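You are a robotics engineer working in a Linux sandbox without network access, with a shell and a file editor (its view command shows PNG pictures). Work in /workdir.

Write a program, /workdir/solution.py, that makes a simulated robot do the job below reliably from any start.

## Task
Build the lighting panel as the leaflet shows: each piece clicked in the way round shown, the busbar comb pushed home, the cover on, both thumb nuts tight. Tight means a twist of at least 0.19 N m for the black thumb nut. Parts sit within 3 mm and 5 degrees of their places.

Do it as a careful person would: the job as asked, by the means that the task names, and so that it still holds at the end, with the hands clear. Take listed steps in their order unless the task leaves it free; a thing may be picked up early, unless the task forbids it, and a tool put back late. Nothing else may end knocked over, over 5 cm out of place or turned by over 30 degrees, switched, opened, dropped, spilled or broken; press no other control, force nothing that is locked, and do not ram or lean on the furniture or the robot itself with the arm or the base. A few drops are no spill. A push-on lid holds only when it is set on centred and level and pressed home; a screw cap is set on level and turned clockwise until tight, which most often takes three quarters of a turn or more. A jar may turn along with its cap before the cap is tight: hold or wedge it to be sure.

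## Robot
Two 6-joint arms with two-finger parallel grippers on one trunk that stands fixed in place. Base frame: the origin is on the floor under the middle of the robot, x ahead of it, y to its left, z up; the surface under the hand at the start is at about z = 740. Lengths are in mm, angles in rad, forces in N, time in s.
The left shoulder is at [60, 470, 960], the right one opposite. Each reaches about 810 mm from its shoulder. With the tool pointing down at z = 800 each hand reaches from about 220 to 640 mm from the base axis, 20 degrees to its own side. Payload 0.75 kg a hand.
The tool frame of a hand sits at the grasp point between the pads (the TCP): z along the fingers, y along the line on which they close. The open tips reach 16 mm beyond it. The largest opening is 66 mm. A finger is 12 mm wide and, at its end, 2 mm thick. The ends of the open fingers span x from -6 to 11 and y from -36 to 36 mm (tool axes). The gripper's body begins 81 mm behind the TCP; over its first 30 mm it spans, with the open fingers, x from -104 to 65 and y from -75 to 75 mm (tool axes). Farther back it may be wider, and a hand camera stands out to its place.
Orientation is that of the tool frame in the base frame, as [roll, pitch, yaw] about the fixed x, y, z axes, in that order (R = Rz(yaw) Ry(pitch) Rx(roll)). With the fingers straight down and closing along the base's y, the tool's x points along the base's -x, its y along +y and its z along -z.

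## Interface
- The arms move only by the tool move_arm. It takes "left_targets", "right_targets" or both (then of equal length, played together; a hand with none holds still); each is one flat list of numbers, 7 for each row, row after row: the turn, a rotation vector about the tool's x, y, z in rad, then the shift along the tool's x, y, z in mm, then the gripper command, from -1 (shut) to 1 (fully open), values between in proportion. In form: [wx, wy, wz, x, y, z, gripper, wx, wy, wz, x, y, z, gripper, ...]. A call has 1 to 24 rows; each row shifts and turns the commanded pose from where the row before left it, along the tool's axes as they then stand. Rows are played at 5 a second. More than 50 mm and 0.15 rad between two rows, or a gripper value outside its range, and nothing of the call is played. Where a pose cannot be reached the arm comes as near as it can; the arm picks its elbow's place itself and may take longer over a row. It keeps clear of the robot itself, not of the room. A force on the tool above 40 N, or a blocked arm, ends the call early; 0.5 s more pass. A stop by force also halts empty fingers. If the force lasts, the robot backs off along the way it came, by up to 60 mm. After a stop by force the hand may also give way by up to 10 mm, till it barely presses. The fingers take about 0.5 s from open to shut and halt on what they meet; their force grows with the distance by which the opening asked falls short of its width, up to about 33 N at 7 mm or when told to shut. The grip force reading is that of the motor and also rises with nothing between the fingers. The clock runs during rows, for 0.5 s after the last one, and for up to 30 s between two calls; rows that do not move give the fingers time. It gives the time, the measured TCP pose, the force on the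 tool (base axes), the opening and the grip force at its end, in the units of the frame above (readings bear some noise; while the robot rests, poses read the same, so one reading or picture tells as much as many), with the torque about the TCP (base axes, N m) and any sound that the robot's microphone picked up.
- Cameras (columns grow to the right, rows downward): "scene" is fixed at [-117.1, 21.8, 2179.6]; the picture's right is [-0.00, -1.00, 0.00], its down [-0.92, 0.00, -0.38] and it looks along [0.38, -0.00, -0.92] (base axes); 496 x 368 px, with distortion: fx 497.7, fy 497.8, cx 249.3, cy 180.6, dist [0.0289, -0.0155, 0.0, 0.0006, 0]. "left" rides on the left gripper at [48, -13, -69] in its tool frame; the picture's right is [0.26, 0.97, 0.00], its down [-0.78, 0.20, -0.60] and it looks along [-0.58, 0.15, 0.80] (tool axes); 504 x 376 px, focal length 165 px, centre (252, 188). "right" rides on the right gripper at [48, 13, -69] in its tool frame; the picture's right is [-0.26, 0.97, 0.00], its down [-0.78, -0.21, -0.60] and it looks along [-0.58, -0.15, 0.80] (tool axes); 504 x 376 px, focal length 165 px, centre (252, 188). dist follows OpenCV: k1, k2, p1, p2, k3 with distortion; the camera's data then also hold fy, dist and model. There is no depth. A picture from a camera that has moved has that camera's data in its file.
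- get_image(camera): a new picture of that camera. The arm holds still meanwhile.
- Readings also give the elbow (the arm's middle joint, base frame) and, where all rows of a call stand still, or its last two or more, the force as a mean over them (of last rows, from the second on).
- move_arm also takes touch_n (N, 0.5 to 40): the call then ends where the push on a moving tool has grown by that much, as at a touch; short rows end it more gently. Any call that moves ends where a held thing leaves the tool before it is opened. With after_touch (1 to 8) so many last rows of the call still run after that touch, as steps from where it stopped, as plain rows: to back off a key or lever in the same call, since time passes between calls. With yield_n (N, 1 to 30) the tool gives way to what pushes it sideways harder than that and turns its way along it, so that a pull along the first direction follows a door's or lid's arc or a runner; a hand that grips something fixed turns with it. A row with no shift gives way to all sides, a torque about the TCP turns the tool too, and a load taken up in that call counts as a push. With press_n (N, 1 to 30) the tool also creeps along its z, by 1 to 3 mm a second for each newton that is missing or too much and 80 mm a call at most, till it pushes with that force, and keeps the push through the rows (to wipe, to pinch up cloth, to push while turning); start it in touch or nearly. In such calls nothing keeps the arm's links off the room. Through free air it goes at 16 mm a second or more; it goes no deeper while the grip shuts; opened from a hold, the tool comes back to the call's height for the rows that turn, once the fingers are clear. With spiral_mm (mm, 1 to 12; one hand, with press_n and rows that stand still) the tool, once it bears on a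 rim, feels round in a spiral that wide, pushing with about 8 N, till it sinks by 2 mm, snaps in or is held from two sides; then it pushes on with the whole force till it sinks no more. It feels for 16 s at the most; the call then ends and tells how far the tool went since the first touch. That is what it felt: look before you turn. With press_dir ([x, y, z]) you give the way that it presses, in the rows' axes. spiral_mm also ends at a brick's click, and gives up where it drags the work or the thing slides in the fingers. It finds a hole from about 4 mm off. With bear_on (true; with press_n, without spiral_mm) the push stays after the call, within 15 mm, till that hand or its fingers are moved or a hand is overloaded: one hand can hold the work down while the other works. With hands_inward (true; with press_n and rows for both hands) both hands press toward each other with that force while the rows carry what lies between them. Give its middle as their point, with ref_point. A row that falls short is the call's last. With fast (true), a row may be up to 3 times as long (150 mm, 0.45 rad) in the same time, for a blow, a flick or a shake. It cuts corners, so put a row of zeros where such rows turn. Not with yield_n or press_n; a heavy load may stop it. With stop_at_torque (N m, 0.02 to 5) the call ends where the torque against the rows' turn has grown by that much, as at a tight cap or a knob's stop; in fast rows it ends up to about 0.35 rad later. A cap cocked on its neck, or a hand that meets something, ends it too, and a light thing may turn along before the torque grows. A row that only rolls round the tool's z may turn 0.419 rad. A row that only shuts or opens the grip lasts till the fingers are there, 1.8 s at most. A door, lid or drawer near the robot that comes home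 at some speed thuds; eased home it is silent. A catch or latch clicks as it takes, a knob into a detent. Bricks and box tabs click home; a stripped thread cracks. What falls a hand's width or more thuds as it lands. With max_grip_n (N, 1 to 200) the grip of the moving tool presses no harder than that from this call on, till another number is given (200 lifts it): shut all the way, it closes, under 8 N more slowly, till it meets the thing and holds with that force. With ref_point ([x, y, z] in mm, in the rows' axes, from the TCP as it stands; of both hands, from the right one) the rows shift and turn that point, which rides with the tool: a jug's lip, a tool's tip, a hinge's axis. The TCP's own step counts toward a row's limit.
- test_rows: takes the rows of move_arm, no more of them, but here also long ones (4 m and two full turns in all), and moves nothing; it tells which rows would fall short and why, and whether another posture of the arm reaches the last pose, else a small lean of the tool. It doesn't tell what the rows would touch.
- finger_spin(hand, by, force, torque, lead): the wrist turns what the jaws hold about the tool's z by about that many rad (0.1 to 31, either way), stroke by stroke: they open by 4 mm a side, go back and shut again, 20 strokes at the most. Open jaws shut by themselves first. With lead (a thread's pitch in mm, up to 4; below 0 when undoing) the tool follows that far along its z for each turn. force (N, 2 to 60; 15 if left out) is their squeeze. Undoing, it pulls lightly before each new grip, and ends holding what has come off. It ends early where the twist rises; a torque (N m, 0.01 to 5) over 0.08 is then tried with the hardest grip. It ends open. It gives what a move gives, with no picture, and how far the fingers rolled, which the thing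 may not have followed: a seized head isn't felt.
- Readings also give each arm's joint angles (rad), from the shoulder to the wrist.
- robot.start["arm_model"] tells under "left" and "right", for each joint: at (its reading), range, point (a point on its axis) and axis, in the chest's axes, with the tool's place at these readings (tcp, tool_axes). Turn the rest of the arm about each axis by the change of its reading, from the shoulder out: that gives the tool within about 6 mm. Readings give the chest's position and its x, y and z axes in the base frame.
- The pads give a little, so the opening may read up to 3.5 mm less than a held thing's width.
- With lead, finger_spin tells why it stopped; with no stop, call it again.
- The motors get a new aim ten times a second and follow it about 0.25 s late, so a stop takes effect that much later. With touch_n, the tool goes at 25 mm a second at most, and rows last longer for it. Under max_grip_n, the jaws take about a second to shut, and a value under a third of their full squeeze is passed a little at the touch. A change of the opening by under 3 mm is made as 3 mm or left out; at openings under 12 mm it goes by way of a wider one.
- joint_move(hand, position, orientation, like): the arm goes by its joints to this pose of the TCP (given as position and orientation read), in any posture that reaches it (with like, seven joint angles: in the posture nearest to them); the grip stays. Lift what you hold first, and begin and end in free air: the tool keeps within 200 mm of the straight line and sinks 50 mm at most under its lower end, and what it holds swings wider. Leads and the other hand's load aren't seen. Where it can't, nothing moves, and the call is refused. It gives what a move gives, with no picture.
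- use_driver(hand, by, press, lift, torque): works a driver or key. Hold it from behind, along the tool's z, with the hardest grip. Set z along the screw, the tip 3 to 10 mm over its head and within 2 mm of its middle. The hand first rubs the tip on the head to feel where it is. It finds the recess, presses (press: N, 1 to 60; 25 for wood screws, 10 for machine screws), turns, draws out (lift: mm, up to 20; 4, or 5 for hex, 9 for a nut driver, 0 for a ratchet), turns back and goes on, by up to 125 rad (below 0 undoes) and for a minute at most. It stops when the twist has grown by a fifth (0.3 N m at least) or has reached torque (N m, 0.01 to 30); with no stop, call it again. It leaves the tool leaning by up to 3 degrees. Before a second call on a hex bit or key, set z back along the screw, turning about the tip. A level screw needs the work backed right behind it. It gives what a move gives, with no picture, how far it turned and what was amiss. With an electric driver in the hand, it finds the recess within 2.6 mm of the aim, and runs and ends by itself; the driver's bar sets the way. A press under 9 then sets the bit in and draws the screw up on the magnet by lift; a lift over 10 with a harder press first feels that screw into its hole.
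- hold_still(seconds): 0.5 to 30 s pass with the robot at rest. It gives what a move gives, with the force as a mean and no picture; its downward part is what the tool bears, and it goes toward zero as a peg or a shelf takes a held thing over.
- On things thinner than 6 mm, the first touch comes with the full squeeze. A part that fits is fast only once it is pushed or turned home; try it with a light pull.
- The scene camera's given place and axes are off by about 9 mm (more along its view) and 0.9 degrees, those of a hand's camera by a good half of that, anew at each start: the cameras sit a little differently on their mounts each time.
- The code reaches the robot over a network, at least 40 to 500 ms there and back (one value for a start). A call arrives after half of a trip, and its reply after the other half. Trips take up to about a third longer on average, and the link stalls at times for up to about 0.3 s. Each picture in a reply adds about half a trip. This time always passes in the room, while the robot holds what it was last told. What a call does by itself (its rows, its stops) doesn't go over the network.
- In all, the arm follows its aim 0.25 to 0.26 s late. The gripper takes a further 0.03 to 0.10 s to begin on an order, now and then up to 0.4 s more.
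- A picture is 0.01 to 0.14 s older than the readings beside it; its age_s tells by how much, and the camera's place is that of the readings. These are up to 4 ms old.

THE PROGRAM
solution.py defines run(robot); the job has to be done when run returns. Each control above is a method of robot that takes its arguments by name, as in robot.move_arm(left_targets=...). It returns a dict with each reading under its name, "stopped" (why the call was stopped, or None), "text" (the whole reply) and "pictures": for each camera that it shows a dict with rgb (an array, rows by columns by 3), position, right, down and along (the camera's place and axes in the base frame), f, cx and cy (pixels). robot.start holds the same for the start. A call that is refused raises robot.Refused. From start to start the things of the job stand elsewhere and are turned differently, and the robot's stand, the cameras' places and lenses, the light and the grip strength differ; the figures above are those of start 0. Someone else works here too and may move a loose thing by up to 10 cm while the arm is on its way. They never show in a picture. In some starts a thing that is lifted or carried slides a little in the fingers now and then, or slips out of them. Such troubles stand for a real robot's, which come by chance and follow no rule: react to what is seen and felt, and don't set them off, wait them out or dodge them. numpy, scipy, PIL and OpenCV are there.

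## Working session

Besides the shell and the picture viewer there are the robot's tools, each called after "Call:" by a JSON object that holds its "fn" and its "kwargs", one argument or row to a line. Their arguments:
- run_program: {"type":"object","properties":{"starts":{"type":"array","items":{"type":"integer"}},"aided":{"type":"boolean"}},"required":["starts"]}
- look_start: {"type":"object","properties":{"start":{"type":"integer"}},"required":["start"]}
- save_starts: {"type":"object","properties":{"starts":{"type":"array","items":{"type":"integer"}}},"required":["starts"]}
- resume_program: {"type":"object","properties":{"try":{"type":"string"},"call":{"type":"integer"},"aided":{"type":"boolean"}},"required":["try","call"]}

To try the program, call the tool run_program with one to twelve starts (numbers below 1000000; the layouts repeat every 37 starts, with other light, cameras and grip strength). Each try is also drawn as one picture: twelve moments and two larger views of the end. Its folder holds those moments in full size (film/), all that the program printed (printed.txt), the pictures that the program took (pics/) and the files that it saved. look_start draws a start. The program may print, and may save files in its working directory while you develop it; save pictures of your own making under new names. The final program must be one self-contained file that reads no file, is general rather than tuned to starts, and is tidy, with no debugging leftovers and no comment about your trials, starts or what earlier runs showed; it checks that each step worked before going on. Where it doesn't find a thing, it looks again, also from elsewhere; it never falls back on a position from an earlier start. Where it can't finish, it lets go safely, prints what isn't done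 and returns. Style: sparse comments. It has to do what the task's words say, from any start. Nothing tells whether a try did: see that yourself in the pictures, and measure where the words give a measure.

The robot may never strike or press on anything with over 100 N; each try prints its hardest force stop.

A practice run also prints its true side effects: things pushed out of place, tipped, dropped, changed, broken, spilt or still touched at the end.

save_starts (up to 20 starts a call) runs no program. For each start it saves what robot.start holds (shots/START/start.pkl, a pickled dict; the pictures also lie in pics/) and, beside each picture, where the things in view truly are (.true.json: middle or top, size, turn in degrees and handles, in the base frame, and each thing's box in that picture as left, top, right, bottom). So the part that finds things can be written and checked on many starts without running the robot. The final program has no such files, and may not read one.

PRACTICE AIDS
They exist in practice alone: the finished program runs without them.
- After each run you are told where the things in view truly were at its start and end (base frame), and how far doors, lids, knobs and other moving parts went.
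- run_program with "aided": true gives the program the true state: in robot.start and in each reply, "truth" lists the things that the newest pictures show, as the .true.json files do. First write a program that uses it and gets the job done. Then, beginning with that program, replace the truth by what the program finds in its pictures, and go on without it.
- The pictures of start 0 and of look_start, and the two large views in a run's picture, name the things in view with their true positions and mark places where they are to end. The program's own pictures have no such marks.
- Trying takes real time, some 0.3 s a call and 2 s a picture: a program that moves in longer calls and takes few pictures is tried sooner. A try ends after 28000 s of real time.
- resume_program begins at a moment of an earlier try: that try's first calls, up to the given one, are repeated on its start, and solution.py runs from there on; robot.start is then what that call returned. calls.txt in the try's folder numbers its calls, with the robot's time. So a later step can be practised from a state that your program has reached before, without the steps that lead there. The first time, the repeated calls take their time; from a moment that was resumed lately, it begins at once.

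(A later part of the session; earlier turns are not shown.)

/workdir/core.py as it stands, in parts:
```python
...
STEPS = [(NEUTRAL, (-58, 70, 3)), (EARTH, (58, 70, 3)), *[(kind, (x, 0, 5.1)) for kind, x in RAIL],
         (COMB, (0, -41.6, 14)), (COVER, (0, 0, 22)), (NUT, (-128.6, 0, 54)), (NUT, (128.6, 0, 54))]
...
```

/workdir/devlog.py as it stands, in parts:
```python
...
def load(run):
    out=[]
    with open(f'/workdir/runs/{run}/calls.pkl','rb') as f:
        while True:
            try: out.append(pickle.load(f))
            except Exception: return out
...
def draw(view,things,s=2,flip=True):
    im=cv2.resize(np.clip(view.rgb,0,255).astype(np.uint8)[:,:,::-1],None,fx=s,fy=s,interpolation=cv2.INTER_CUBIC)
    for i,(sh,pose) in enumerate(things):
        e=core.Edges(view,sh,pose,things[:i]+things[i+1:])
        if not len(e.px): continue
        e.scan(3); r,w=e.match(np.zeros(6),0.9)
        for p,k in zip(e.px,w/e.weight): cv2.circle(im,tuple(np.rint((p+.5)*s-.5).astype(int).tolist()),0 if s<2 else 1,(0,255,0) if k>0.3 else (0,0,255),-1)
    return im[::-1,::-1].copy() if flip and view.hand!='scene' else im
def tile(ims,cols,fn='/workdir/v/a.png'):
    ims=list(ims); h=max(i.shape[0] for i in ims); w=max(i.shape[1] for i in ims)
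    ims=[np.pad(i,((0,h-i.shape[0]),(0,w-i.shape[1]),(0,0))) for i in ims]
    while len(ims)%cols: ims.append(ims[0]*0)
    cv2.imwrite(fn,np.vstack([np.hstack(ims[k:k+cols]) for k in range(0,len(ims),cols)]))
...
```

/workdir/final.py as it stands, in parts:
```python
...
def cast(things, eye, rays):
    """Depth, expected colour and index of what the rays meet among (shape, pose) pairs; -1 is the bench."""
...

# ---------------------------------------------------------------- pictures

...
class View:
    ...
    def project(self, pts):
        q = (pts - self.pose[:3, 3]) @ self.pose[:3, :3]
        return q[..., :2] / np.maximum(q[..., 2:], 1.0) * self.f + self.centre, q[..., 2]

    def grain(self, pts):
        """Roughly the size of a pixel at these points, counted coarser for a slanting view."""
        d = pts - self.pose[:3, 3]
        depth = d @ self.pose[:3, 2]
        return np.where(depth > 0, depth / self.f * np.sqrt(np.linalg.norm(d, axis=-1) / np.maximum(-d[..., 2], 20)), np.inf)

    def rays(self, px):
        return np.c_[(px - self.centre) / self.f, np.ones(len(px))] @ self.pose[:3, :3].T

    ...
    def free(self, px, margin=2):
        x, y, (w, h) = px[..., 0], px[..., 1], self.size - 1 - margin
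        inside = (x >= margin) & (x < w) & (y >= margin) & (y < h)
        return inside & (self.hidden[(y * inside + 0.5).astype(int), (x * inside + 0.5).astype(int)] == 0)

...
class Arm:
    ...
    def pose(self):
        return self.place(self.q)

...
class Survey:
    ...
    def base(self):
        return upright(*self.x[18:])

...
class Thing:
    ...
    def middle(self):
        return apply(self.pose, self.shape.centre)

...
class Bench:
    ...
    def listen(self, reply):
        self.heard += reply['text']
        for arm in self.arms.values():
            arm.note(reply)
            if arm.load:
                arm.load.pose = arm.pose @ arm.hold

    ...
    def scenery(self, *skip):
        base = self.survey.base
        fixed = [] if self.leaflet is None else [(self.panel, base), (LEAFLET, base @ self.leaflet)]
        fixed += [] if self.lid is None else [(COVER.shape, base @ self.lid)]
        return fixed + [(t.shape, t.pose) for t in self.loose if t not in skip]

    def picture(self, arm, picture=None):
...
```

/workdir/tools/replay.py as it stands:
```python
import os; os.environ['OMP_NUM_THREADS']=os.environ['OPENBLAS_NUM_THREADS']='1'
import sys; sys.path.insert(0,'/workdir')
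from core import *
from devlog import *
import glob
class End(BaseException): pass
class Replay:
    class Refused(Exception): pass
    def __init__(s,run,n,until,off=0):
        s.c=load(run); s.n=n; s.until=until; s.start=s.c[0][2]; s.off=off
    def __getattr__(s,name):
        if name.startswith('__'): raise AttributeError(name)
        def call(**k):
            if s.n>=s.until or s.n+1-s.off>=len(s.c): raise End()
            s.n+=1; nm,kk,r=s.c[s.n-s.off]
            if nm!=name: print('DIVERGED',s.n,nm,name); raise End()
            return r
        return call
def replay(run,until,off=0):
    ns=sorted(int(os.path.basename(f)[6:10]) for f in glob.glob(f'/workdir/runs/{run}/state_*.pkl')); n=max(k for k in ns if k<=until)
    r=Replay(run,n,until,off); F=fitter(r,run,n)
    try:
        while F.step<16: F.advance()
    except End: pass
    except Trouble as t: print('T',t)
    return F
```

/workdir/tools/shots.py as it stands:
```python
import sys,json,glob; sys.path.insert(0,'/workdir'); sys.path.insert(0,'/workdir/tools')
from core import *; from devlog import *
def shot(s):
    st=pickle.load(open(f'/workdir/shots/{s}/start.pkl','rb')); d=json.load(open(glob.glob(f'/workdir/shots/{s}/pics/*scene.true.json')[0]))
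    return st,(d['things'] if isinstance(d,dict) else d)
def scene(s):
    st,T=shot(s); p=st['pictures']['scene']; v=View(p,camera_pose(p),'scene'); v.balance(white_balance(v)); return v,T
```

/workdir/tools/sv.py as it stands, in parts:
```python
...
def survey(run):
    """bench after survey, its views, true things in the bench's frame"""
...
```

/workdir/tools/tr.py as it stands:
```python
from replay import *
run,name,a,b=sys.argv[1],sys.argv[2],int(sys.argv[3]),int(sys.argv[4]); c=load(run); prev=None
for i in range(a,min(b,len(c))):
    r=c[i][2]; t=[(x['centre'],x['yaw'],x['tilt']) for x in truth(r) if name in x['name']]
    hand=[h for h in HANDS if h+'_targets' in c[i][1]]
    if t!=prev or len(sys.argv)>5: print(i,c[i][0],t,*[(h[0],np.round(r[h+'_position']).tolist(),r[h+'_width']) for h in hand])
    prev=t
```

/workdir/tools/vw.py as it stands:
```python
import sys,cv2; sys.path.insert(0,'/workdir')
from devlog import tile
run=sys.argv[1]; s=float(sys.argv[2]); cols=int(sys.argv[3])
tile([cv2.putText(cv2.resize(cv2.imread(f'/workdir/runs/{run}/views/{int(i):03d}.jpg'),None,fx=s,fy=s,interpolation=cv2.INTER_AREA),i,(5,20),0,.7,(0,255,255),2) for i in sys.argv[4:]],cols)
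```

```bash
cd /workdir && export OMP_NUM_THREADS=1 OPENBLAS_NUM_THREADS=1; cd tools && python tr.py 050_start3 "earth bar" 84 110 all 2>&1 | cut -c1-200; cd ..; ls runs/050_start3/views | head -30; cat tools/plan2.py | head -40
```

```text
84 move_arm [([707.0, 422.0, 748.0], -88.0, 90)] ('l', [497.0, 178.0, 772.0], 24.2)
85 move_arm [([707.0, 422.0, 748.0], -88.0, 90)] ('l', [497.0, 178.0, 813.0], 24.2)
86 move_arm [([707.0, 422.0, 748.0], -88.0, 90)] ('l', [687.0, 426.0, 818.0], 65.9)
87 get_image [([707.0, 422.0, 748.0], -88.0, 90)]
88 move_arm [([707.0, 422.0, 748.0], -88.0, 90)] ('l', [699.0, 424.0, 782.0], 0.0)
89 move_arm [([707.0, 422.0, 748.0], -88.0, 90)] ('l', [701.0, 424.0, 773.0], 0.0)
90 move_arm [([708.0, 422.0, 748.0], -88.0, 90)] ('l', [702.0, 425.0, 772.0], 0.0)
91 move_arm [([712.0, 422.0, 748.0], -88.0, 90)] ('l', [611.0, 428.0, 758.0], 0.0)
92 move_arm [([712.0, 422.0, 748.0], -88.0, 90)] ('l', [610.0, 427.0, 758.0], 0.0)
93 move_arm [([712.0, 422.0, 748.0], -88.0, 90)] ('l', [604.0, 428.0, 813.0], 0.0)
94 move_arm [([712.0, 422.0, 748.0], -88.0, 90)] ('l', [603.0, 428.0, 813.0], 65.5)
95 get_image [([712.0, 422.0, 748.0], -88.0, 90)]
96 move_arm [([712.0, 422.0, 748.0], -88.0, 90)] ('l', [683.0, 448.0, 820.0], 65.5)
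97 move_arm [([712.0, 422.0, 748.0], -88.0, 90)] ('l', [684.0, 448.0, 820.0], 65.5)
98 get_image [([712.0, 422.0, 748.0], -88.0, 90)]
99 move_arm [([712.0, 422.0, 748.0], -88.0, 90)] ('l', [700.0, 438.0, 782.0], 0.0)
100 move_arm [([712.0, 422.0, 748.0], -88.0, 90)] ('l', [700.0, 433.0, 773.0], 0.0)
101 move_arm [([713.0, 422.0, 748.0], -88.0, 90)] ('l', [700.0, 433.0, 770.0], 0.0)
102 move_arm [([716.0, 422.0, 748.0], -88.0, 90)] ('l', [612.0, 433.0, 758.0], 0.0)
103 move_arm [([716.0, 422.0, 748.0], -88.0, 90)] ('l', [612.0, 433.0, 758.0], 0.0)
104 move_arm [([716.0, 422.0, 748.0], -88.0, 90)] ('l', [604.0, 442.0, 811.0], 0.0)
105 move_arm [([716.0, 422.0, 748.0], -88.0, 90)] ('l', [603.0, 442.0, 811.0], 65.9)
106 get_image [([716.0, 422.0, 748.0], -88.0, 90)]
107 move_arm [([716.0, 422.0, 748.0], -88.0, 90)] ('l', [681.0, 429.0, 817.0], 65.9)
108 move_arm [([716.0, 422.0, 748.0], -88.0, 90)] ('l', [684.0, 428.0, 818.0], 65.9)
109 get_image [([716.0, 422.0, 748.0], -88.0, 90)]
000.jpg
001.jpg
002.jpg
003.jpg
004.jpg
005.jpg
006.jpg
007.jpg
008.jpg
009.jpg
010.jpg
011.jpg
012.jpg
from shots import *
from multiprocessing import Pool
import collections
GR={}
def layout(s):
    st,T=shot(s); b=restore('023_start0',105); b.lid=None; b.floor=TABLE
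    for a in b.arms.values(): a.offset=np.zeros(6); a.root=a.shoulder
    xy,b.leaflet=pickle.load(open('/workdir/lay2.pkl','rb'))[s%37]; b.survey.x[18:]=*xy,-np.pi/2; b.loose=[]
    for t in T:
        if t['name'] not in KINDS: continue
        k=KINDS[t['name']]; R=rot(Z*t['yaw']*DEG)
        if t['tilt']: R=R@(rot(X*np.pi/2)@np.eye(3) if k in(NEUTRAL,EARTH) else np.array([[0,0,1],[0,-1,0],[1,0,0.]]))
        b.loose.append(Thing(k,k.resting(R,np.array(t['centre']))))
    b.open_up()
    return b
def job(s):
    b=layout(s); out=[]; t0=time.time()
    for kind,at in STEPS:
        g=GR[kind]=GR.get(kind) or Grasps(kind,b.arms.values())
        p=min([Plan(b,th,g,b.survey.base@frame(p=at if kind is not COMB else (0,-60,14))) for th in b.loose if th.kind is kind],key=lambda p:p.cost); m=p.moves; th=p.thing
        if m:
            M=m[-1][3]@g.pose[m[-1][2]]; a=m[-1][1]; t=gap(th.pose,m[0][3])
            out.append(('~%.0f/%.0f'%(abs(t[5])/DEG,norm(t[3:5])/DEG) if kind is not NUT and norm(t)>.01 else '')+''.join(w[0].upper() if a.side>0 else w[0] for w,a,_,_ in m)+'%.0f'%(np.arccos(min(1,-M[2,2]))/DEG)+('!' if a.room(M)<12 else ''))
        else: out.append('NONE%d(%d%d)'%(len(out),np.isfinite(p.first.min()),np.isfinite(p.seated.min())))
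        b.loose.remove(th); b.fitted.append(kind)
        if kind is COVER: b.lid=frame(p=at)
        else: b.panel=b.panel.plus(kind.shape,at)
    print(s,b.survey.x[18:20].round().astype(int),' '.join(o for o in out if ALL or 'NONE' in o or '~' in o or len(o)>9),'%.0fs'%(time.time()-t0),flush=True)
ALL=len(sys.argv)>1
if __name__=='__main__':
    with Pool(2) as p: p.map(job,list(map(int,sys.argv[1:])) or range(37),1)
```

```bash
cd /workdir && export OMP_NUM_THREADS=1 OPENBLAS_NUM_THREADS=1; python tools/vw.py 050_start3 1 2 8 9 10 11; ls v | head
```

```text
a.png
b.png
k.pkl
m0.png
m1.png
m2.png
```

View /workdir/v/a.png

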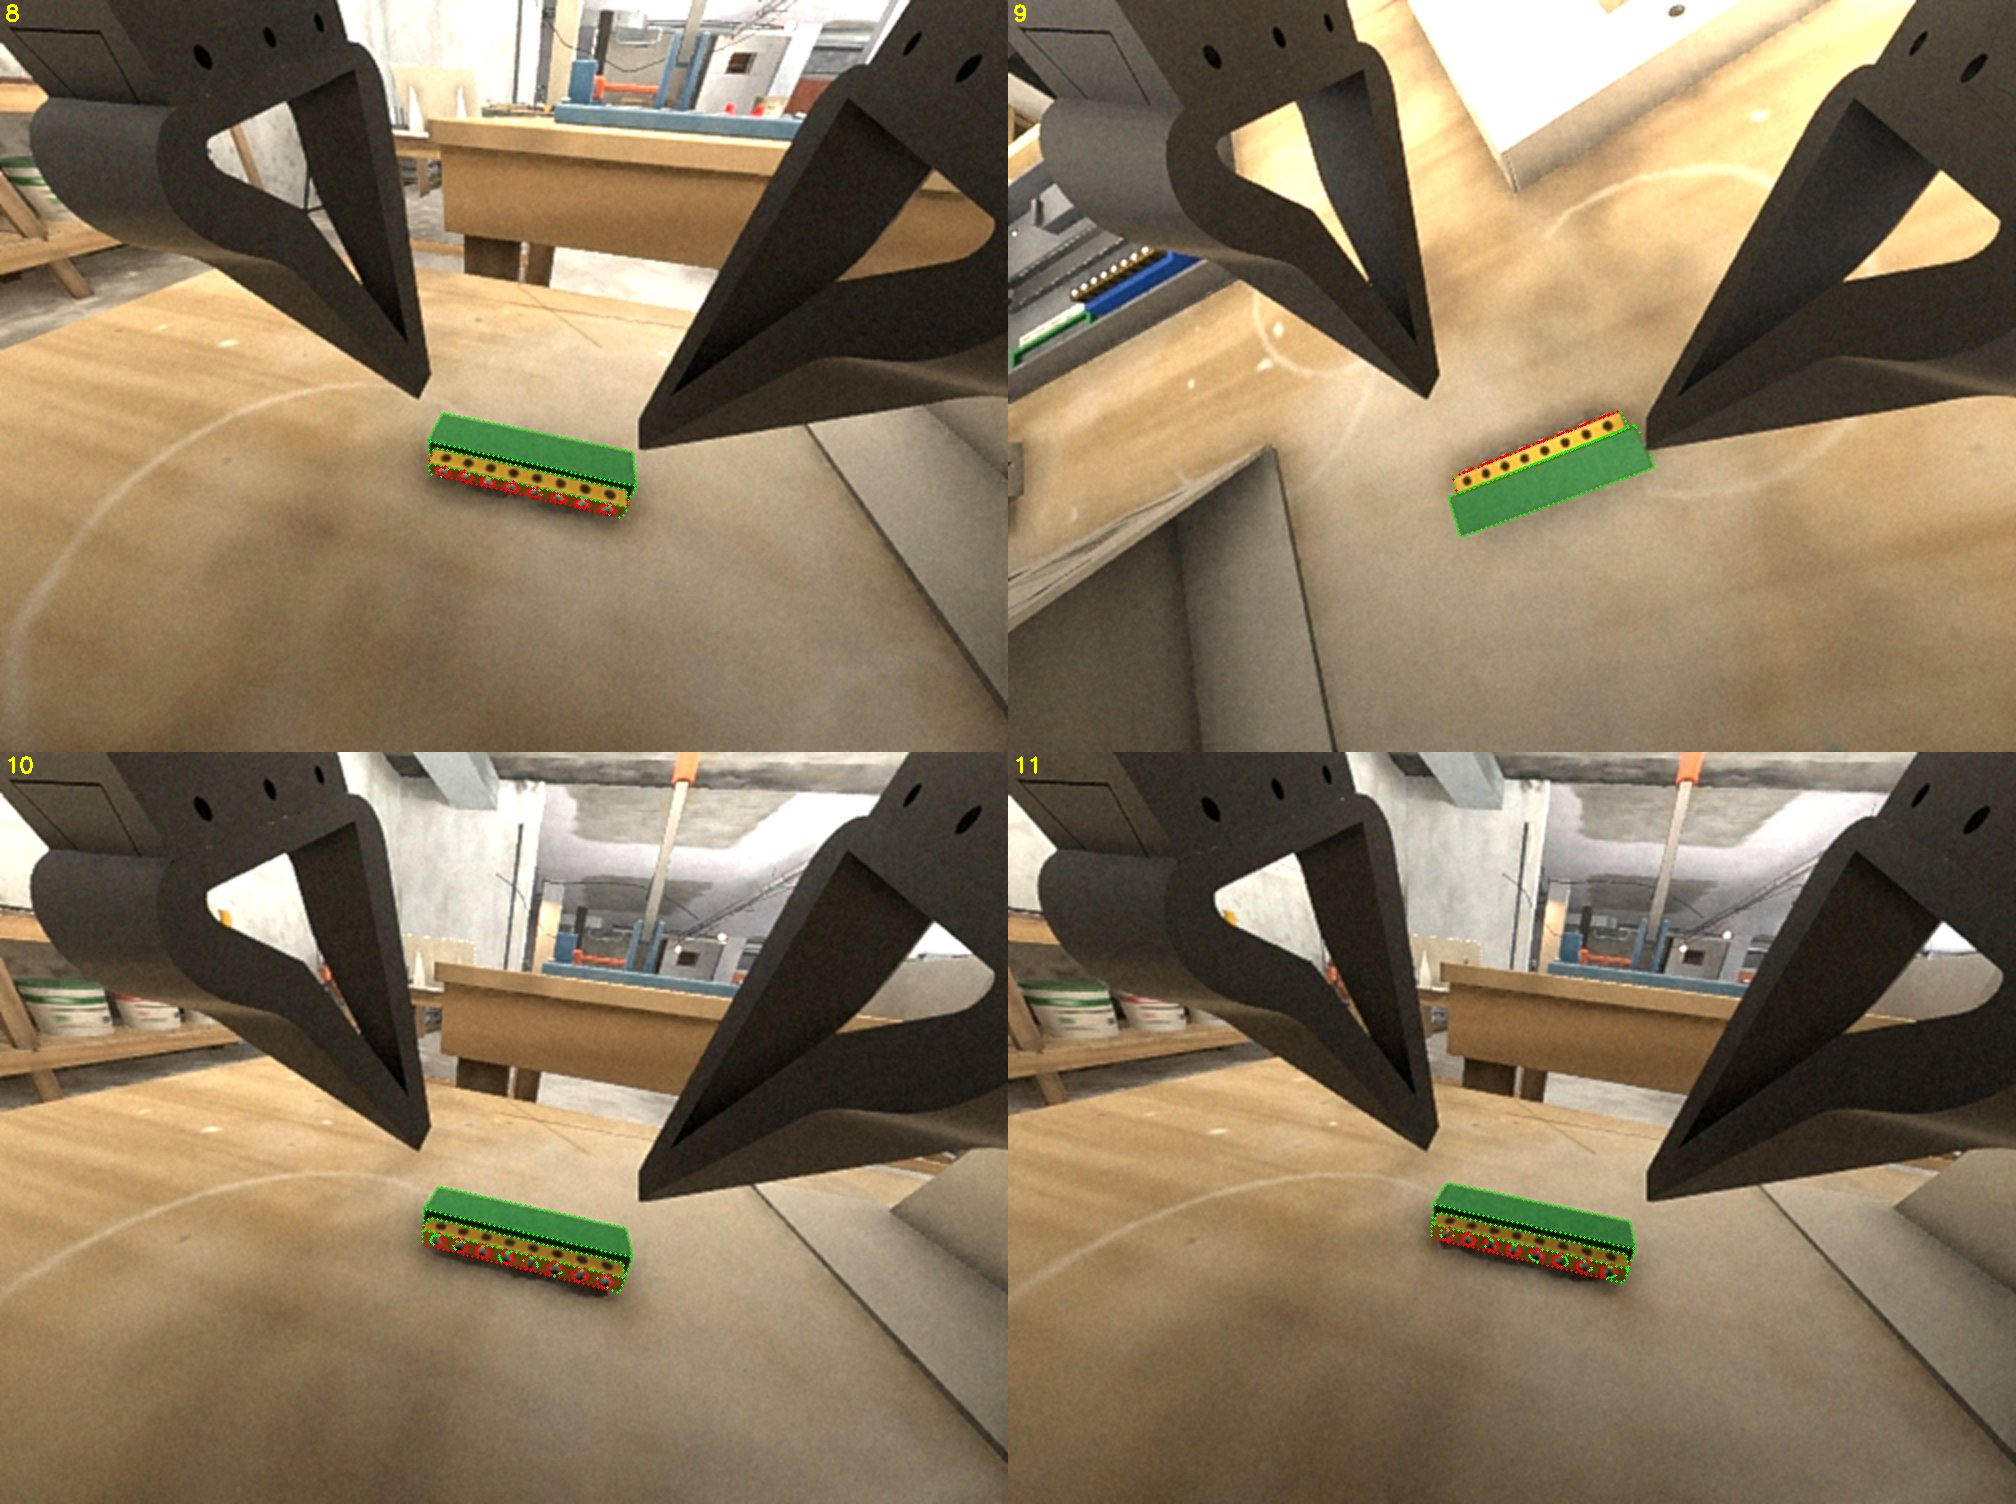

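```bash
cd /workdir && export OMP_NUM_THREADS=1 OPENBLAS_NUM_THREADS=1; grep -n "step 12 " -A48 runs/050_start1/log.txt | cut -c1-150; grep -h "placed" runs/0{46,47,48,50}_start*/log.txt | cut -c1-130 | head -70
```

```text
321: == step 12 busbar comb call 535 view 72 cpu 99
322-  takeL fitL 30 cost 1.06 call 535 tilt 0.0 room 32.19
323-   look 0.6 [1047.9    0.9    0.2    1. ] [ 0.7 -1.5 -0.5 -0.1  0.1  0.2] 1861.31
324-   near [ 0.7  0.6  0.7  0.  -0.2 -0. ] [0. 0. 0. 0. 0. 0.]
325-   in width 12.7 13.6
326-   wide 70.96 72.63
327-   held 0.52 0.52 0.52 [ 0.2 -0.   0.  -1.   1.  -0.1] 12.7 10138.59
328-  fitL 210 cost 0.29 call 543 tilt 1.5 room 76.86
329-   wide 70.89 72.67
330-   held 0.51 0.51 0.51 [ 0.1  0.3  0.1  0.1 -1.  -0.1] 12.7 22632.12
331-   panel 0.55 [ 0.3 -0.7 -0.2 -0.4 -0.  -0.1] miss [ 0.2 -0.1 44.5  0.9  0.8 -0. ]
332-   hover [ 0  0 10] [ 0.2  0.5 11.7  0.3  0.1 -0.1]
333-   wide 58.4 59.82
334-   held 0.47 0.46 0.47 [-0.1 -0.   0.1  0.2 -0.   0.1] 12.7 33714.49
335-   panel 0.48 [ 0.4 -0.3 -0.6 -0.3  0.2 -0. ] miss [ 0.7  0.5 11.9  0.5  0.3 -0.1]
336-   hover [0. 0. 8.] [ 0.4  0.2  8.1  0.2  0.7 -0.1]
337-   nudged [ 0.1  0.1  3.2  0.1  0.8 -0.2]
338-   bear 1.5 [ 0.   0.  -1.8] [ 1.5  0.5 -0.6  0.1  0.1 -0.1] [ 1.9 -2.2  7.8]
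339-   bear 1.5 [ 0.   0.  -5.6] [ 1.6  0.8 -0.7  0.3 -0.1 -0.1] [-0.2  0.3 13.2]
340-   press left 0.54 [ 1.1 -0.8 -0.9 -0.1  0.8  0.1] [-3.5  0.2  0.1  0.  -0.4  0. ]
341-   pushed 8 [ 6.7 -4.2 -0.4] [  0.6 -12.5   1.3]
342-   pushed 14 [ 5.9 -4.  -1. ] [ -0.4 -19.2   2. ]
343-   pushed 20 [ 5.4 -3.8 -2.7] [ -0.5 -22.6   2.9]
344-   placed 0.45 0.15 0.51 [1306.     0.4    0.3    0.7] [-0.9 -5.   3.6 -1.1 -0.1  0.2]
345-  trouble at call 569
346-Setback: the comb did not go home.
347-  drag inf call 569
348-   look 0.73 [2821.1    0.7    0.7    0.9] [ 4.9 -2.5 -4.9 -0.2 -0.1 -0.3] 33714.49
349-   drag [-80.   0.   0.] [-1.2  0.2  1.   0.1  0.1  0. ] [-2.8  3.8  9.4]
350-   dragged [-88.4   1.4  -5.9   1.3   1.1  -0.2] [ 2.5 -4.6 -2.7]
351-   forget busbar comb [293.4 126.8 761.9]
352-  takeL fitL 30 cost 4.86 call 585 tilt 24.71 room 47.12
353-   look 0.73 [4292.6    0.9    0.9    1. ] [ 0.   0.6 -0.5 -0.2 -2.1 -0.1] 2563.11
354-   near [-0.5  0.1  0.4  0.7  0.5  0.1] [0. 0. 0. 0. 0. 0.]
355-   in width 17.4 13.6
356-   forget busbar comb [343.4 124.6 763.3]
357-  trouble at call 593
358-Setback: the fingers missed the busbar comb.
359-  drag inf call 599
360-   look 0.65 [3789.6    0.9    0.9    1. ] [-1.2 -0.2 -0.3 -0.2  2.3 -0.1] 1657.64
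361-   drag [ 0. 25.  0.] [ 1.7 -0.6  1.6 -0.2 -0.2 -0.2] [ 1.2 -0.1  7.9]
362-   dragged [ 2.4 26.6  1.2  0.3  0.1  0.1] [ 1.8 -4.8  2.6]
363-  takeL fitL 31 cost 1.85 call 611 tilt 17.12 room 22.91
364-   look 0.71 [4042.8    0.9    0.9    1. ] [-1.1 -0.2 -0.5  0.5  3.8  0.1] 1657.64
365-   near [-0.  -0.7  0.1  0.1  0.2 -0. ] [0. 0. 0. 0. 0. 0.]
366-   in width 16.1 13.6
367-   held 0.39 0.57 0.57 [ 1.3 -0.1 -1.7 -0.6 -7.3  0.1] 13.0 14547.22
368-  trouble at call 620
369-Setback: the busbar comb is not held as was thought.
   placed 0.53 0.14 0.47 [1200.2    0.5    0.4    0.7] [-1.   0.5  0.1  0.9  0.3 -0.1]
   placed 0.71 0.71 0.71 [26306.1     0.9     0.6     0.4] [-1.9 -0.1 -1.2  1.1 -0.   0.2]
   placed 0.55 0.54 0.55 [645.7   0.8   0.7   1. ] [-1.  -0.6  1.2 -0.1  0.4 -0. ]
   placed 0.48 0.48 0.48 [635.    0.8   0.7   1. ] [ 0.6 -0.2  0.8 -0.  -0.3  0. ]
   placed 0.59 0.17 0.53 [1268.1    0.5    0.5    0.7] [-0.7  0.3  0.1  0.  -0.   0. ]
   placed 0.66 0.66 0.66 [23644.7     0.8     0.6     0.3] [-1.5 -0.1 -0.4  0.3 -0.2 -0.1]
   placed 0.54 0.56 0.55 [596.2   0.8   0.7   1. ] [-1.1 -0.4  1.5 -0.2  0.7 -0. ]
   placed 0.52 0.52 0.52 [587.8   0.7   0.6   1. ] [ 0.9 -0.1  1.2 -0.1 -0.5  0. ]
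   placed 0.53 0.21 0.49 [1373.1    0.6    0.5    0.7] [-0.9  0.4  0.1  0.3 -0.1  0.2]
   placed 0.68 0.68 0.68 [22532.2     0.8     0.6     0.3] [-1.5 -0.2 -0.3  0.6 -0.3  0. ]
   placed 0.51 0.49 0.51 [596.6   0.7   0.6   1. ] [-0.6 -0.6  0.7 -0.3  0.4  0. ]
   placed 0.56 0.56 0.56 [559.    0.7   0.6   1. ] [ 1.2 -0.1  0.9 -0.1 -0.7  0. ]
   placed 0.58 0.11 0.51 [1236.2    0.5    0.5    0.8] [-0.4 -0.7  0.2  0.5  0.1  0. ]
   placed 0.65 0.65 0.65 [18748.3     0.7     0.6     0.3] [-0.2  0.9 -0.4  0.6 -0.5 -0.1]
   placed 0.47 0.48 0.48 [547.8   0.8   0.6   1. ] [-0.7 -0.3  0.9 -0.   0.4 -0. ]
   placed 0.52 0.15 0.48 [870.8   0.5   0.4   0.6] [-0.8 -0.6  0.   0.5  0.2 -0.1]
   placed 0.69 0.69 0.69 [22940.2     0.8     0.6     0.4] [-1.8  0.1 -0.8  0.9  0.2 -0.1]
   placed 0.52 0.52 0.53 [580.4   0.8   0.7   1. ] [-1.1 -0.7  1.3 -0.1  0.5  0. ]
   placed 0.52 0.51 0.52 [510.3   0.7   0.6   1. ] [ 0.7 -0.1  1.2 -0.  -0.4  0. ]
   placed 0.52 0.12 0.51 [1485.2    0.5    0.5    0.8] [ 0.6  0.7 -0.1  0.2 -0.1  0. ]
   placed 0.7 0.7 0.7 [21894.1     0.9     0.7     0.3] [-1.4 -0.5 -0.2  0.2 -0.3 -0.1]
   placed 0.54 0.52 0.53 [594.6   0.7   0.6   1. ] [-0.3 -0.2  0.  -0.1  0.4 -0. ]
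   placed 0.57 0.54 0.56 [672.1   0.8   0.7   1. ] [-0.4 -0.  -0.5 -0.4  0.6  0. ]
   placed 0.56 0.15 0.49 [1121.3    0.6    0.5    0.8] [-1.1 -0.7  0.1  0.7  0.2 -0. ]
   placed 0.68 0.68 0.68 [21861.2     0.8     0.6     0.4] [-0.6  0.3 -0.6  0.8 -0.1  0. ]
   placed 0.51 0.5 0.51 [417.7   0.7   0.6   1. ] [-0.8 -0.3  1.  -0.1  0.5  0. ]
   placed 0.59 0.57 0.59 [514.    0.8   0.7   1. ] [-0.3  0.  -0.8 -0.1  0.5 -0. ]
   placed 0.67 0.12 0.44 [891.7   0.5   0.4   0.7] [ 0.5 -0.2 -0.2  1.  -0.1 -0.2]
   placed 0.6 0.6 0.6 [21678.1     0.8     0.6     0.3] [ 0.5  0.7 -0.4  0.6 -0.4  0. ]
   placed 0.45 0.45 0.45 [550.4   0.8   0.6   1. ] [-1.5 -0.3  1.1  0.1  0.2 -0. ]
   placed 0.53 0.14 0.48 [1137.8    0.5    0.5    0.6] [ 0.5 -0.4  0.   0.8 -0.  -0.1]
   placed 0.62 0.62 0.62 [23112.9     0.9     0.6     0.3] [-0.2  0.3 -0.1  0.3 -0.3  0.1]
   placed 0.47 0.47 0.47 [538.1   0.7   0.6   1. ] [-0.6 -0.3  0.2 -0.   0.2 -0. ]
   placed 0.58 0.57 0.58 [467.6   0.7   0.5   1. ] [ 1.  -0.2  0.9 -0.1 -0.4 -0. ]
   placed 0.57 0.14 0.51 [1364.5    0.5    0.5    0.7] [ 0.5  0.3  0.3  0.2  0.1 -0.1]
   placed 0.63 0.63 0.63 [23590.9     0.8     0.6     0.3] [-1.  -0.1 -0.3  0.2 -0.5  0. ]
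   placed 0.53 0.52 0.53 [587.5   0.7   0.6   1. ] [-1.1 -0.4  1.2 -0.3  0.7 -0. ]
   placed 0.55 0.55 0.56 [563.9   0.7   0.6   1. ] [ 1.5 -0.6  1.  -0.3 -0.8  0. ]
   placed 0.57 0.15 0.49 [1228.5    0.5    0.4    0.7] [ 0.6  0.   0.   0.3 -0.2  0. ]
   placed 0.68 0.68 0.68 [20069.5     0.7     0.5     0.3] [ 0.4  0.1 -0.4  0.5 -0.5 -0.1]
   placed 0.55 0.55 0.56 [635.6   0.8   0.7   1. ] [-1.8 -0.6  1.4 -0.   0.2  0. ]
   placed 0.55 0.55 0.54 [639.3   0.8   0.7   1. ] [ 1.1 -0.   0.9 -0.  -0.4  0. ]
   placed 0.51 0.15 0.5 [1088.1    0.5    0.5    0.6] [ 0.7  0.7 -0.3  0.2 -0.1 -0. ]
   placed 0.64 0.64 0.64 [21539.5     0.8     0.6     0.3] [ 0.5  0.6 -0.2  0.7 -0.4 -0.3]
   placed 0.55 0.55 0.54 [534.1   0.7   0.6   1. ] [-1.1 -0.5  1.7  0.   0.4 -0. ]
   placed 0.48 0.49 0.49 [554.7   0.8   0.6   1. ] [ 0.7 -0.2  0.7 -0.2 -0.7  0. ]
   placed 0.45 0.15 0.51 [1306.     0.4    0.3    0.7] [-0.9 -5.   3.6 -1.1 -0.1  0.2]
   placed 0.58 0.16 0.51 [1709.7    0.5    0.4    0.8] [ 0.9  0.3  0.1  0.2 -0.1 -0. ]
   placed 0.63 0.63 0.63 [23465.4     0.8     0.6     0.3] [-1.   0.1 -0.2  0.4 -0.4 -0.1]
   placed 0.55 0.55 0.55 [763.6   0.8   0.6   1. ] [-1.4 -0.6  1.6 -0.3  0.6 -0. ]
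   placed 0.55 0.55 0.56 [594.6   0.8   0.7   1. ] [ 1.6 -0.2  1.2 -0.1 -0.6  0. ]
   placed 0.56 0.04 0.45 [737.5   0.4   0.3   0.7] [-0.4 -0.5 -0.1  0.9  0.2 -0.1]
   placed 0.61 0.61 0.61 [21241.9     0.8     0.6     0.3] [-1.1 -0.2 -0.3  0.4 -0.3 -0. ]
   placed 0.4 0.4 0.4 [566.3   0.8   0.7   1. ] [-0.5 -0.4  0.3 -0.1  0.3 -0. ]
   placed 0.67 0.13 0.65 [1652.1    0.6    0.5    1. ] [-0.8 -0.1  0.3  0.1  0.   0.1]
   placed 0.65 0.65 0.65 [18934.8     0.8     0.6     0.3] [-0.5 -0.4 -0.4  0.2 -0.1 -0. ]
   placed 0.51 0.51 0.51 [539.    0.8   0.7   1. ] [-0.6 -0.4  0.7 -0.2  0.5  0. ]
   placed 0.54 0.53 0.54 [611.7   0.8   0.6   1. ] [ 1.  -0.2  1.2 -0.1 -0.5 -0. ]
   placed 0.76 0.14 0.53 [1307.6    0.6    0.5    0.8] [-0.4 -0.3 -0.1  0.8  0.1  0. ]
   placed 0.66 0.66 0.66 [24960.5     0.9     0.6     0.4] [-1.5 -0.4 -0.2  0.4 -0.4 -0.1]
   placed 0.5 0.5 0.5 [480.2   0.7   0.6   1. ] [-0.9 -0.4  0.9 -0.2  0.6 -0. ]
   placed 0.55 0.55 0.56 [651.1   0.8   0.6   1. ] [ 1.4  0.   1.3  0.  -0.7  0.1]
   placed 0.49 0.13 0.47 [1105.1    0.5    0.5    0.6] [-0.1  0.4 -0.1  0.2 -0.2  0.2]
   placed 0.64 0.64 0.64 [17799.8     0.7     0.5     0.3] [-1.   0.1 -0.4  0.6 -0.4 -0. ]
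   placed 0.51 0.5 0.51 [564.8   0.7   0.6   1. ] [-0.9 -0.3  0.9 -0.   0.3  0. ]
   placed 0.59 0.58 0.59 [554.1   0.8   0.7   1. ] [-0.  -0.1  0.  -0.1  0.4 -0. ]grep: runs/048_start*/log.txt: No such file or directory
```

```bash
cd /workdir && export OMP_NUM_THREADS=1 OPENBLAS_NUM_THREADS=1; cmp core.py core_050.py; grep -n "step 3 " -A200 runs/050_start6/log.txt | grep -v "held\|near\|in width\|look\|hover\|panel" | cut -c1-130 | tail -50; cat tools/replay.py; cd tools; python tr.py 050_start6 "trip" 280 460 | cut -c1-140 | tail -22
```

```text
144-   down 3 [ 3.4 -1.2  0.  -0.1 -0.5  0.2] [-2.3 -1.1 10.2]
145-  takeR passL setL takeL fitL 153 cost 12.09 call 339 tilt 15.0 room 84.26
149-   wide 43.26 44.78
151-  passL setL takeL fitL 218 cost 11.52 call 347 tilt 48.83 room 56.68
152-   wide 32.94 32.98
156-  trouble at call 354
157-Setback: the fingers missed the black earth leakage trip.
158-   wide 42.72 43.62
160-   down 3 [-0.1  0.4 -0.4  0.   0.2  0.1] [-2.3  0.5  5.2]
161-  takeR passL setL takeL fitL 153 cost 12.11 call 364 tilt 15.0 room 99.25
165-   wide 49.45 48.22
167-  passL setL takeL fitL 214 cost 11.55 call 372 tilt 46.86 room 56.19
168-   wide 31.72 30.48
172-  trouble at call 379
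173-Setback: the fingers missed the black earth leakage trip.
174-   wide 56.27 59.15
176-   down 1 [ 2.6  1.4  0.9  0.3 -0.3  0.1] [ 0.4  0.1 -0.8]
177-  takeR passL setL takeL fitL 157 cost 12.22 call 387 tilt 30.0 room 67.88
181-   wide 46.42 46.38
183-  passL setL takeL fitL 220 cost 11.45 call 395 tilt 52.22 room 48.33
184-   wide 30.87 29.57
188-  trouble at call 404
189-Setback: the fingers missed the black earth leakage trip.
190-   wide 46.91 47.14
192-   down 3 [ 1.4 -0.2  0.1 -0.1  0.8 -0.2] [-6.4 -2.3  4.5]
193-  takeR passL setL takeL fitL 143 cost 12.23 call 414 tilt 15.0 room 66.76
197-   wide 49.19 49.63
199-  passL setL takeL fitL 174 cost 11.65 call 423 tilt 48.88 room 56.72
200-   wide 34.86 34.03
204-  trouble at call 431
205-Setback: the fingers missed the black earth leakage trip.
206-   wide 45.87 45.61
208-   down 1 [ 1.5  0.4  1.4  0.3 -0.6 -0. ] [2.5 0.4 5. ]
209-  takeR passL setL takeL fitL 139 cost 12.1 call 440 tilt 30.0 room 68.29
213-   wide 44.64 45.37
215-  passL setL takeL fitL 172 cost 11.32 call 448 tilt 48.63 room 41.65
216-  trouble at call 449
217-Setback: the black earth leakage trip slipped.
218-   forget black earth leakage trip [379.3   0.1 953.2]
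219-  trouble at call 711
220-Setback: the black earth leakage trip was not found.
221-FAILED all last):
222-. File "solution.py", line 13, in run
223-.   F.advance(); save(F.bench,'_%d'%F.step); nv=dump_views(nv)
224-.   ~~~~~~~~~^^
225-. File "/workdir/core.py", line 2482, in advance
226-.   raise Trouble('the %s could not be fitted' % kind.name)
227-core.Trouble: the black earth leakage trip could not be fitted
228-
229:step 3 call 711 cpu 806 wall 1775 MB 620
import os; os.environ['OMP_NUM_THREADS']=os.environ['OPENBLAS_NUM_THREADS']='1'
import sys; sys.path.insert(0,'/workdir')
from core import *
from devlog import *
import glob
class End(BaseException): pass
class Replay:
    class Refused(Exception): pass
    def __init__(s,run,n,until,off=0):
        s.c=load(run); s.n=n; s.until=until; s.start=s.c[0][2]; s.off=off
    def __getattr__(s,name):
        if name.startswith('__'): raise AttributeError(name)
        def call(**k):
            if s.n>=s.until or s.n+1-s.off>=len(s.c): raise End()
            s.n+=1; nm,kk,r=s.c[s.n-s.off]
            if nm!=name: print('DIVERGED',s.n,nm,name); raise End()
            return r
        return call
def replay(run,until,off=0):
    ns=sorted(int(os.path.basename(f)[6:10]) for f in glob.glob(f'/workdir/runs/{run}/state_*.pkl')); n=max(k for k in ns if k<=until)
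    r=Replay(run,n,until,off); F=fitter(r,run,n)
    try:
        while F.step<16: F.advance()
    except End: pass
    except Trouble as t: print('T',t)
    return F
410 move_arm [([479.0, -319.0, 779.0], 30.0, 1)] ('r', [484.0, -324.0, 774.0], 35.3)
411 move_arm [([480.0, -318.0, 779.0], 30.0, 0)] ('r', [485.0, -323.0, 774.0], 35.3)
412 move_arm [([480.0, -318.0, 779.0], 31.0, 1)] ('r', [484.0, -324.0, 775.0], 35.3)
413 move_arm [([479.0, -319.0, 778.0], 31.0, 0)] ('r', [484.0, -324.0, 775.0], 49.2)
421 move_arm [([479.0, -319.0, 779.0], 30.0, 0)] ('r', [474.0, -313.0, 775.0], 35.3)
422 move_arm [([477.0, -320.0, 803.0], 30.0, 1)] ('r', [473.0, -313.0, 800.0], 35.3)
424 move_arm [([398.0, -38.0, 989.0], -98.0, 41)] ('r', [405.0, -37.0, 991.0], 35.3)
425 move_arm [([381.0, 3.0, 949.0], -129.0, 43)] ('r', [389.0, 1.0, 949.0], 35.3)
427 move_arm [([381.0, 3.0, 948.0], -129.0, 43)] ('l', [361.0, 129.0, 1027.0], 59.5)
428 move_arm [([380.0, 3.0, 947.0], -129.0, 43)] ('l', [362.0, 74.0, 974.0], 59.5)
429 move_arm [([385.0, -1.0, 945.0], -129.0, 43)] ('l', [367.0, 58.0, 957.0], 59.3)
430 move_arm [([385.0, -2.0, 944.0], -129.0, 43)] ('l', [367.0, 58.0, 957.0], 59.0)
431 move_arm [([380.0, 2.0, 944.0], -128.0, 43)] ('l', [360.0, 72.0, 975.0], 59.5)
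433 move_arm [([480.0, -318.0, 804.0], -30.0, 1)] ('r', [481.0, -311.0, 799.0], 35.3)
436 move_arm [([479.0, -317.0, 782.0], -30.0, 3)] ('r', [480.0, -311.0, 777.0], 35.3)
437 move_arm [([480.0, -317.0, 779.0], -30.0, 1)] ('r', [482.0, -310.0, 775.0], 35.3)
438 move_arm [([480.0, -317.0, 781.0], -30.0, 1)] ('r', [481.0, -310.0, 776.0], 35.3)
439 move_arm [([480.0, -317.0, 778.0], -29.0, 0)] ('r', [481.0, -310.0, 776.0], 49.2)
446 move_arm [([480.0, -317.0, 779.0], -29.0, 0)] ('r', [481.0, -311.0, 772.0], 35.3)
447 move_arm [([479.0, -318.0, 803.0], -29.0, 1)] ('r', [480.0, -311.0, 796.0], 35.3)
449 move_arm [([640.0, 187.0, 764.0], -165.0, 98)] ('r', [390.0, 2.0, 955.0], 0.0)
450 move_arm [([634.0, 193.0, 758.0], 180.0, 90)] ('r', [389.0, 2.0, 955.0], 0.0)
```

```bash
cd /workdir && sed -n 140,262p src/65_find.py
```

```text
def colour_cast(views, base):
    """Gains that would give the base its known colours."""
    misses = []
    for view in views:
        px, _, colour, _ = patch(view, BASE, base, 3000)
        misses.append((hues(colour) - view.sample(px, view.hue))[view.free(px) & (colour[:, 0] > 100)])
    return np.exp(1.12 * np.linalg.solve(HUE, np.median(np.vstack([np.zeros(3), *misses]), axis=0)))


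def settled(kind, pose):
    """The nearest pose in which a part lies flat on the bench, unless it leans or lies on something else."""
    k, middle = np.abs(pose[2, :3]).argmax(), apply(pose, kind.shape.centre)
    up = pose[:3, k] * np.sign(pose[2, k])
    flat = kind.resting(rot(np.cross(up, Z) * np.arccos(min(up[2], 1)) / max(norm(up[:2]), 1e-9)) @ pose[:3, :3], middle)
    return flat if middle[2] - apply(flat, kind.shape.centre)[2] < 5 and up[2] > np.cos(5 * DEG) else pose


def variants(kind, pose):
    """The parts that share a body with this one, each both ways round."""
    return [(other, pose @ turn) for other in FAMILY[kind] for turn in (np.eye(4), HALF_TURN)[:1 + (len(kind.turns) == 1)]]


def plausible(kind, share, weight, slack=1.0):
    return share > kind.clarity * slack and weight.agreement > 0.4 * slack and weight.lead > 0.2 * (slack - 0.9)


def disc(radius, steps=7):
    grid = np.mgrid[-steps:steps + 1, -steps:steps + 1, 0:1].reshape(3, -1).T * radius / steps
    return grid[np.linalg.norm(grid, axis=1) < 1.05 * radius]


def guesses(backdrop, px, kinds):
    """Kinds and rough poses on the bench that may explain a pixel and what lies round it."""
    found = []
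    for kind in kinds:
        shifts = disc(0.7 * kind.shape.radius + 5)
        for R in kind.rests[:2]:
            middle = backdrop.view.on_plane(px, apply(kind.resting(R, X), kind.shape.centre)[2])[0]
            turns = (0,) if kind is NUT else range(0, 180 if R is FLAT[0] and len(kind.turns) > 1 else 360, 15)
            poses = [kind.resting(rot(Z * a * DEG) @ R, middle) for a in turns]
            gains = np.array([backdrop.slide(kind.shape, pose, shifts) for pose in poses])
            best = gains.max(1)
            peaks = np.flatnonzero((best >= np.roll(best, 1)) & (best >= np.roll(best, -1)))
            found += [(best[k], kind, shifted(poses[k], shifts[gains[k].argmax()])) for k in peaks[np.argsort(-best[peaks])[:2]]]
    most = max(gain for gain, _, _ in found)
    return [(kind, pose) for gain, kind, pose in found if gain > 0.5 * most or kind is COMB]


def tumbles(kind):
    """Orientations all round, with those on a face among them."""
    if kind is NUT:
        ups = [(np.sin(a), 0, np.cos(a)) for a in np.arange(0, 181, 15) * DEG]
    else:
        ups = [(np.sin(a) * np.cos(b), np.sin(a) * np.sin(b), np.cos(a)) for a in np.arange(0, 41 if kind is COVER else 181, 18) * DEG
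               for b in np.linspace(0, 2 * np.pi, max(1, 4 * round(5 * np.sin(a))), False) if b < 6.28 / len(kind.turns)]
    tilts = [Rotation.align_vectors([Z], [up])[0].as_matrix() for up in ups]
    return [rot(Z * a * DEG) @ R for R in tilts for a in range(0, 360, 18)]


class Relief:
    """The heights of the things round a place."""

    def __init__(self, things, middle, radius):
        self.corner, steps = middle[:2] - radius, np.arange(0, 2 * radius, 2.0)
        self.places = np.dstack([*np.meshgrid(steps + self.corner[0], steps + self.corner[1], indexing='ij'), np.zeros((len(steps),) * 2)])
        eye = np.r_[middle[:2], 2e4]
        depth = cast(things, eye, (self.places.reshape(-1, 3) - eye) / 2e4)[0]
        self.places[..., 2] = cv2.dilate(2e4 - depth.reshape(len(steps), -1), np.ones((2, 2)))

    def drop(self, pts, shifts):
        """Sets the heights of level shifts so that the points come to lie on the things."""
        i, j = (np.clip((pts[:, k] + shifts[:, k, None] - self.corner[k]) / 2, 0, len(self.places) - 1).astype(int) for k in (0, 1))
        return np.c_[shifts[:, :2], (self.places[i, j, 2] - pts[:, 2]).max(1)]


def fallen_guesses(kind, backdrops, relief, middle):
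    """Rough poses, any way up, in which a part would lie near a place and explain the views."""
    pts, shifts, found = skin(kind.shape, max(5, kind.shape.radius / 15)), disc(0.5 * kind.shape.radius + 8, 5), []
    for R in tumbles(kind):
        pose = frame(R, middle - R @ kind.shape.centre)
        lower = apply(pose, pts)
        moves = relief.drop(lower[lower[:, 2] < middle[2] + 3], shifts)
        found.append((backdrops[0].slide(kind.shape, pose, moves), pose, moves))
    found = sorted(found, key=lambda f: -f[0].max())[:max(100, len(found) // 5)]
    found = [(gains + sum(b.slide(kind.shape, pose, moves) for b in backdrops[1:]), pose, moves) for gains, pose, moves in found]
    poses = [shifted(pose, moves[gains.argmax()]) for gains, pose, moves in sorted(found, key=lambda f: -f[0].max())]
    flat = [pose for pose in poses if np.abs(pose[2, :3]).max() > 0.999]
    return poses[:14] + flat[:8]


def fit_all(views, shape, pose, cov, others):
    """The pose that suits several views, and the mean share of its edges that they show."""
    for _ in range(2):
        fits = []
        for view in views:
            fits.append(Fit(view, shape, pose, cov, others))
            if fits[-1].share > 0.25:
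                pose, cov = fits[-1].pose, np.linalg.inv(np.linalg.inv(cov) + fits[-1].info / 4) + spread(1.0, 0.7)
    return pose, np.average([fit.share for fit in fits], weights=[fit.edges.weight.sum() + 1e-6 for fit in fits])


def lookalikes(thing, view):
    """Other kinds and poses that would show much the same outline."""
    kind, pose = thing.kind, thing.pose
    if thing.doubt is not ON_BENCH or kind in (NUT, COVER):
        return []
    if len(FAMILY[kind]) == 1:
        turned = twisted(pose, np.r_[0, 0, 0, Z * np.pi], apply(pose, (kind.shape.lo[0] + kind.shape.hi[0]) / 2))
        return [(kind, turned)] * int(kind is COMB or pose[2, 2] < 0.9) + [(kind, pose @ frame(p=X * x)) for x in (-36, -18, 18, 36) if kind is COMB]
    if abs(pose[2, 1]) > 0.1:
        return []
    other = YELLOW_BREAKER if kind in FAMILY[TIMER] else TIMER
    if abs(pose[2, 0]) < 0.9:
        return [(other, pose @ frame(p=X * x)) for x in (-9, 9)]
    top = view.project(thing.middle + Z * kind.shape.bounds[1, 0])[0]
    return [(other, other.resting(pose[:3, :3], view.on_plane(top, TABLE + 2 * other.shape.bounds[1, 0])[0]))]


def clash(kind, pose, things):
    return clearance(apply(pose, kind.flesh)[None], 0.0, things, 0)[0] < -3
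```

```bash
cd /workdir/tools && export OMP_NUM_THREADS=1 OPENBLAS_NUM_THREADS=1; cat > lost6.py <<'E'
from replay import *
import io,contextlib,pickle
with contextlib.redirect_stdout(io.StringIO()): F=replay('050_start6',450)
b=F.bench; c=load('050_start6'); print([(t.kind.name,t.middle.round().tolist()) for t in b.loose], b.survey.base[:3,3])
P=np.array([634+8,193,758.]); V=[]
for i in range(451,len(c)):
    nm,k,r=c[i]; b.listen(r)
    if nm=='get_image':
        h=k['camera']; v=b.picture(b.arms[h],r['pictures'][h]); px,d=v.project(P[None])
        vis=v.free(px)[0] and cast(b.scenery(),v.pose[:3,3],v.rays(px))[0][0]>d[0]-30
        if vis and v.grain(P)<2.0: V.append((i,v)); print(i,h,px.round(),'%.2f'%v.grain(P),end=' | ')
b.robot=None
for a in b.arms.values(): a.robot=None; a.listen=None
pickle.dump((b,V),open('/tmp/lost6.pkl','wb'))
E
time python lost6.py; cat ../devlog.py | sed -n 1,200p | grep -n "def " 
```

```text
[('blue breaker', [349.0, -104.0, 778.0]), ('green breaker', [449.0, -117.0, 778.0]), ('white blanking piece', [259.0, -334.0, 749.0]), ('green breaker', [337.0, -195.0, 778.0]), ('yellow breaker', [308.0, -255.0, 778.0]), ('white panel cover', [412.0, 463.0, 766.0]), ('busbar comb', [579.0, 79.0, 748.0]), ('grey time switch', [570.0, -103.0, 758.0]), ('black thumb nut', [692.0, -175.0, 749.0]), ('black end stop', [660.0, -309.0, 745.0]), ('black thumb nut', [367.0, -327.0, 749.0]), ('blue breaker', [460.0, -203.0, 778.0])] [425.34 121.16 740.  ]
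495 left [[340. 142.]] 1.61 | 517 left [[436. 208.]] 1.60 | 534 left [[290. 143.]] 1.62 | 604 left [[196. 110.]] 1.42 | 676 left [[128. 138.]] 1.45 | 680 left [[126. 145.]] 1.50 | 5:    def __init__(s,robot,budget=500):
7:    def __getattr__(s,name):
9:        def call(**k):
14:    def __reduce__(s): return (type(None),())
15:def load(run):
23:    def persistent_id(s,o):
30:def save(b,tag=''):
32:def fitter(robot,run=None,n=0):
43:def dump_views(first=0):
49:    def __init__(s): s.o=sys.stdout; s.f=open('log.txt','w'); s.buf=''; sys.stdout=s
50:    def write(s,t):
55:    def flush(s): pass
56:def restore(run,n,robot=None):
59:        def persistent_load(s,i): return robot if i[0]=='robot' else None if i[0]=='grasps' else KINDS[i[1]] if i[0]=='kind' else KINDS[i[1]].shape
65:def truth(r):
67:def sounds(r):
69:def draw(view,things,s=2,flip=True):
77:def tile(ims,cols,fn='/workdir/v/a.png'):
82:def compare(b,T):
real	1m1.573s
user	0m59.525s
sys	0m2.011s
```

```bash
cd /workdir/tools && export OMP_NUM_THREADS=1 OPENBLAS_NUM_THREADS=1; sed -n 69,81p ../devlog.py; cat > lost6b.py <<'E'
from replay import *
import pickle
b,V=pickle.load(open('/tmp/lost6.pkl','rb'))
K={k.name:k for k,_ in STEPS}
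for t in b.loose: t.kind=K[t.kind.name]
b.fitted=[K[k.name] for k in b.fitted]
tile([draw(v,b.scenery(),1) for i,v in V],3)
E
python lost6b.py
```

```text
def draw(view,things,s=2,flip=True):
    im=cv2.resize(np.clip(view.rgb,0,255).astype(np.uint8)[:,:,::-1],None,fx=s,fy=s,interpolation=cv2.INTER_CUBIC)
    for i,(sh,pose) in enumerate(things):
        e=core.Edges(view,sh,pose,things[:i]+things[i+1:])
        if not len(e.px): continue
        e.scan(3); r,w=e.match(np.zeros(6),0.9)
        for p,k in zip(e.px,w/e.weight): cv2.circle(im,tuple(np.rint((p+.5)*s-.5).astype(int).tolist()),0 if s<2 else 1,(0,255,0) if k>0.3 else (0,0,255),-1)
    return im[::-1,::-1].copy() if flip and view.hand!='scene' else im
def tile(ims,cols,fn='/workdir/v/a.png'):
    ims=list(ims); h=max(i.shape[0] for i in ims); w=max(i.shape[1] for i in ims)
    ims=[np.pad(i,((0,h-i.shape[0]),(0,w-i.shape[1]),(0,0))) for i in ims]
    while len(ims)%cols: ims.append(ims[0]*0)
    cv2.imwrite(fn,np.vstack([np.hstack(ims[k:k+cols]) for k in range(0,len(ims),cols)]))
```

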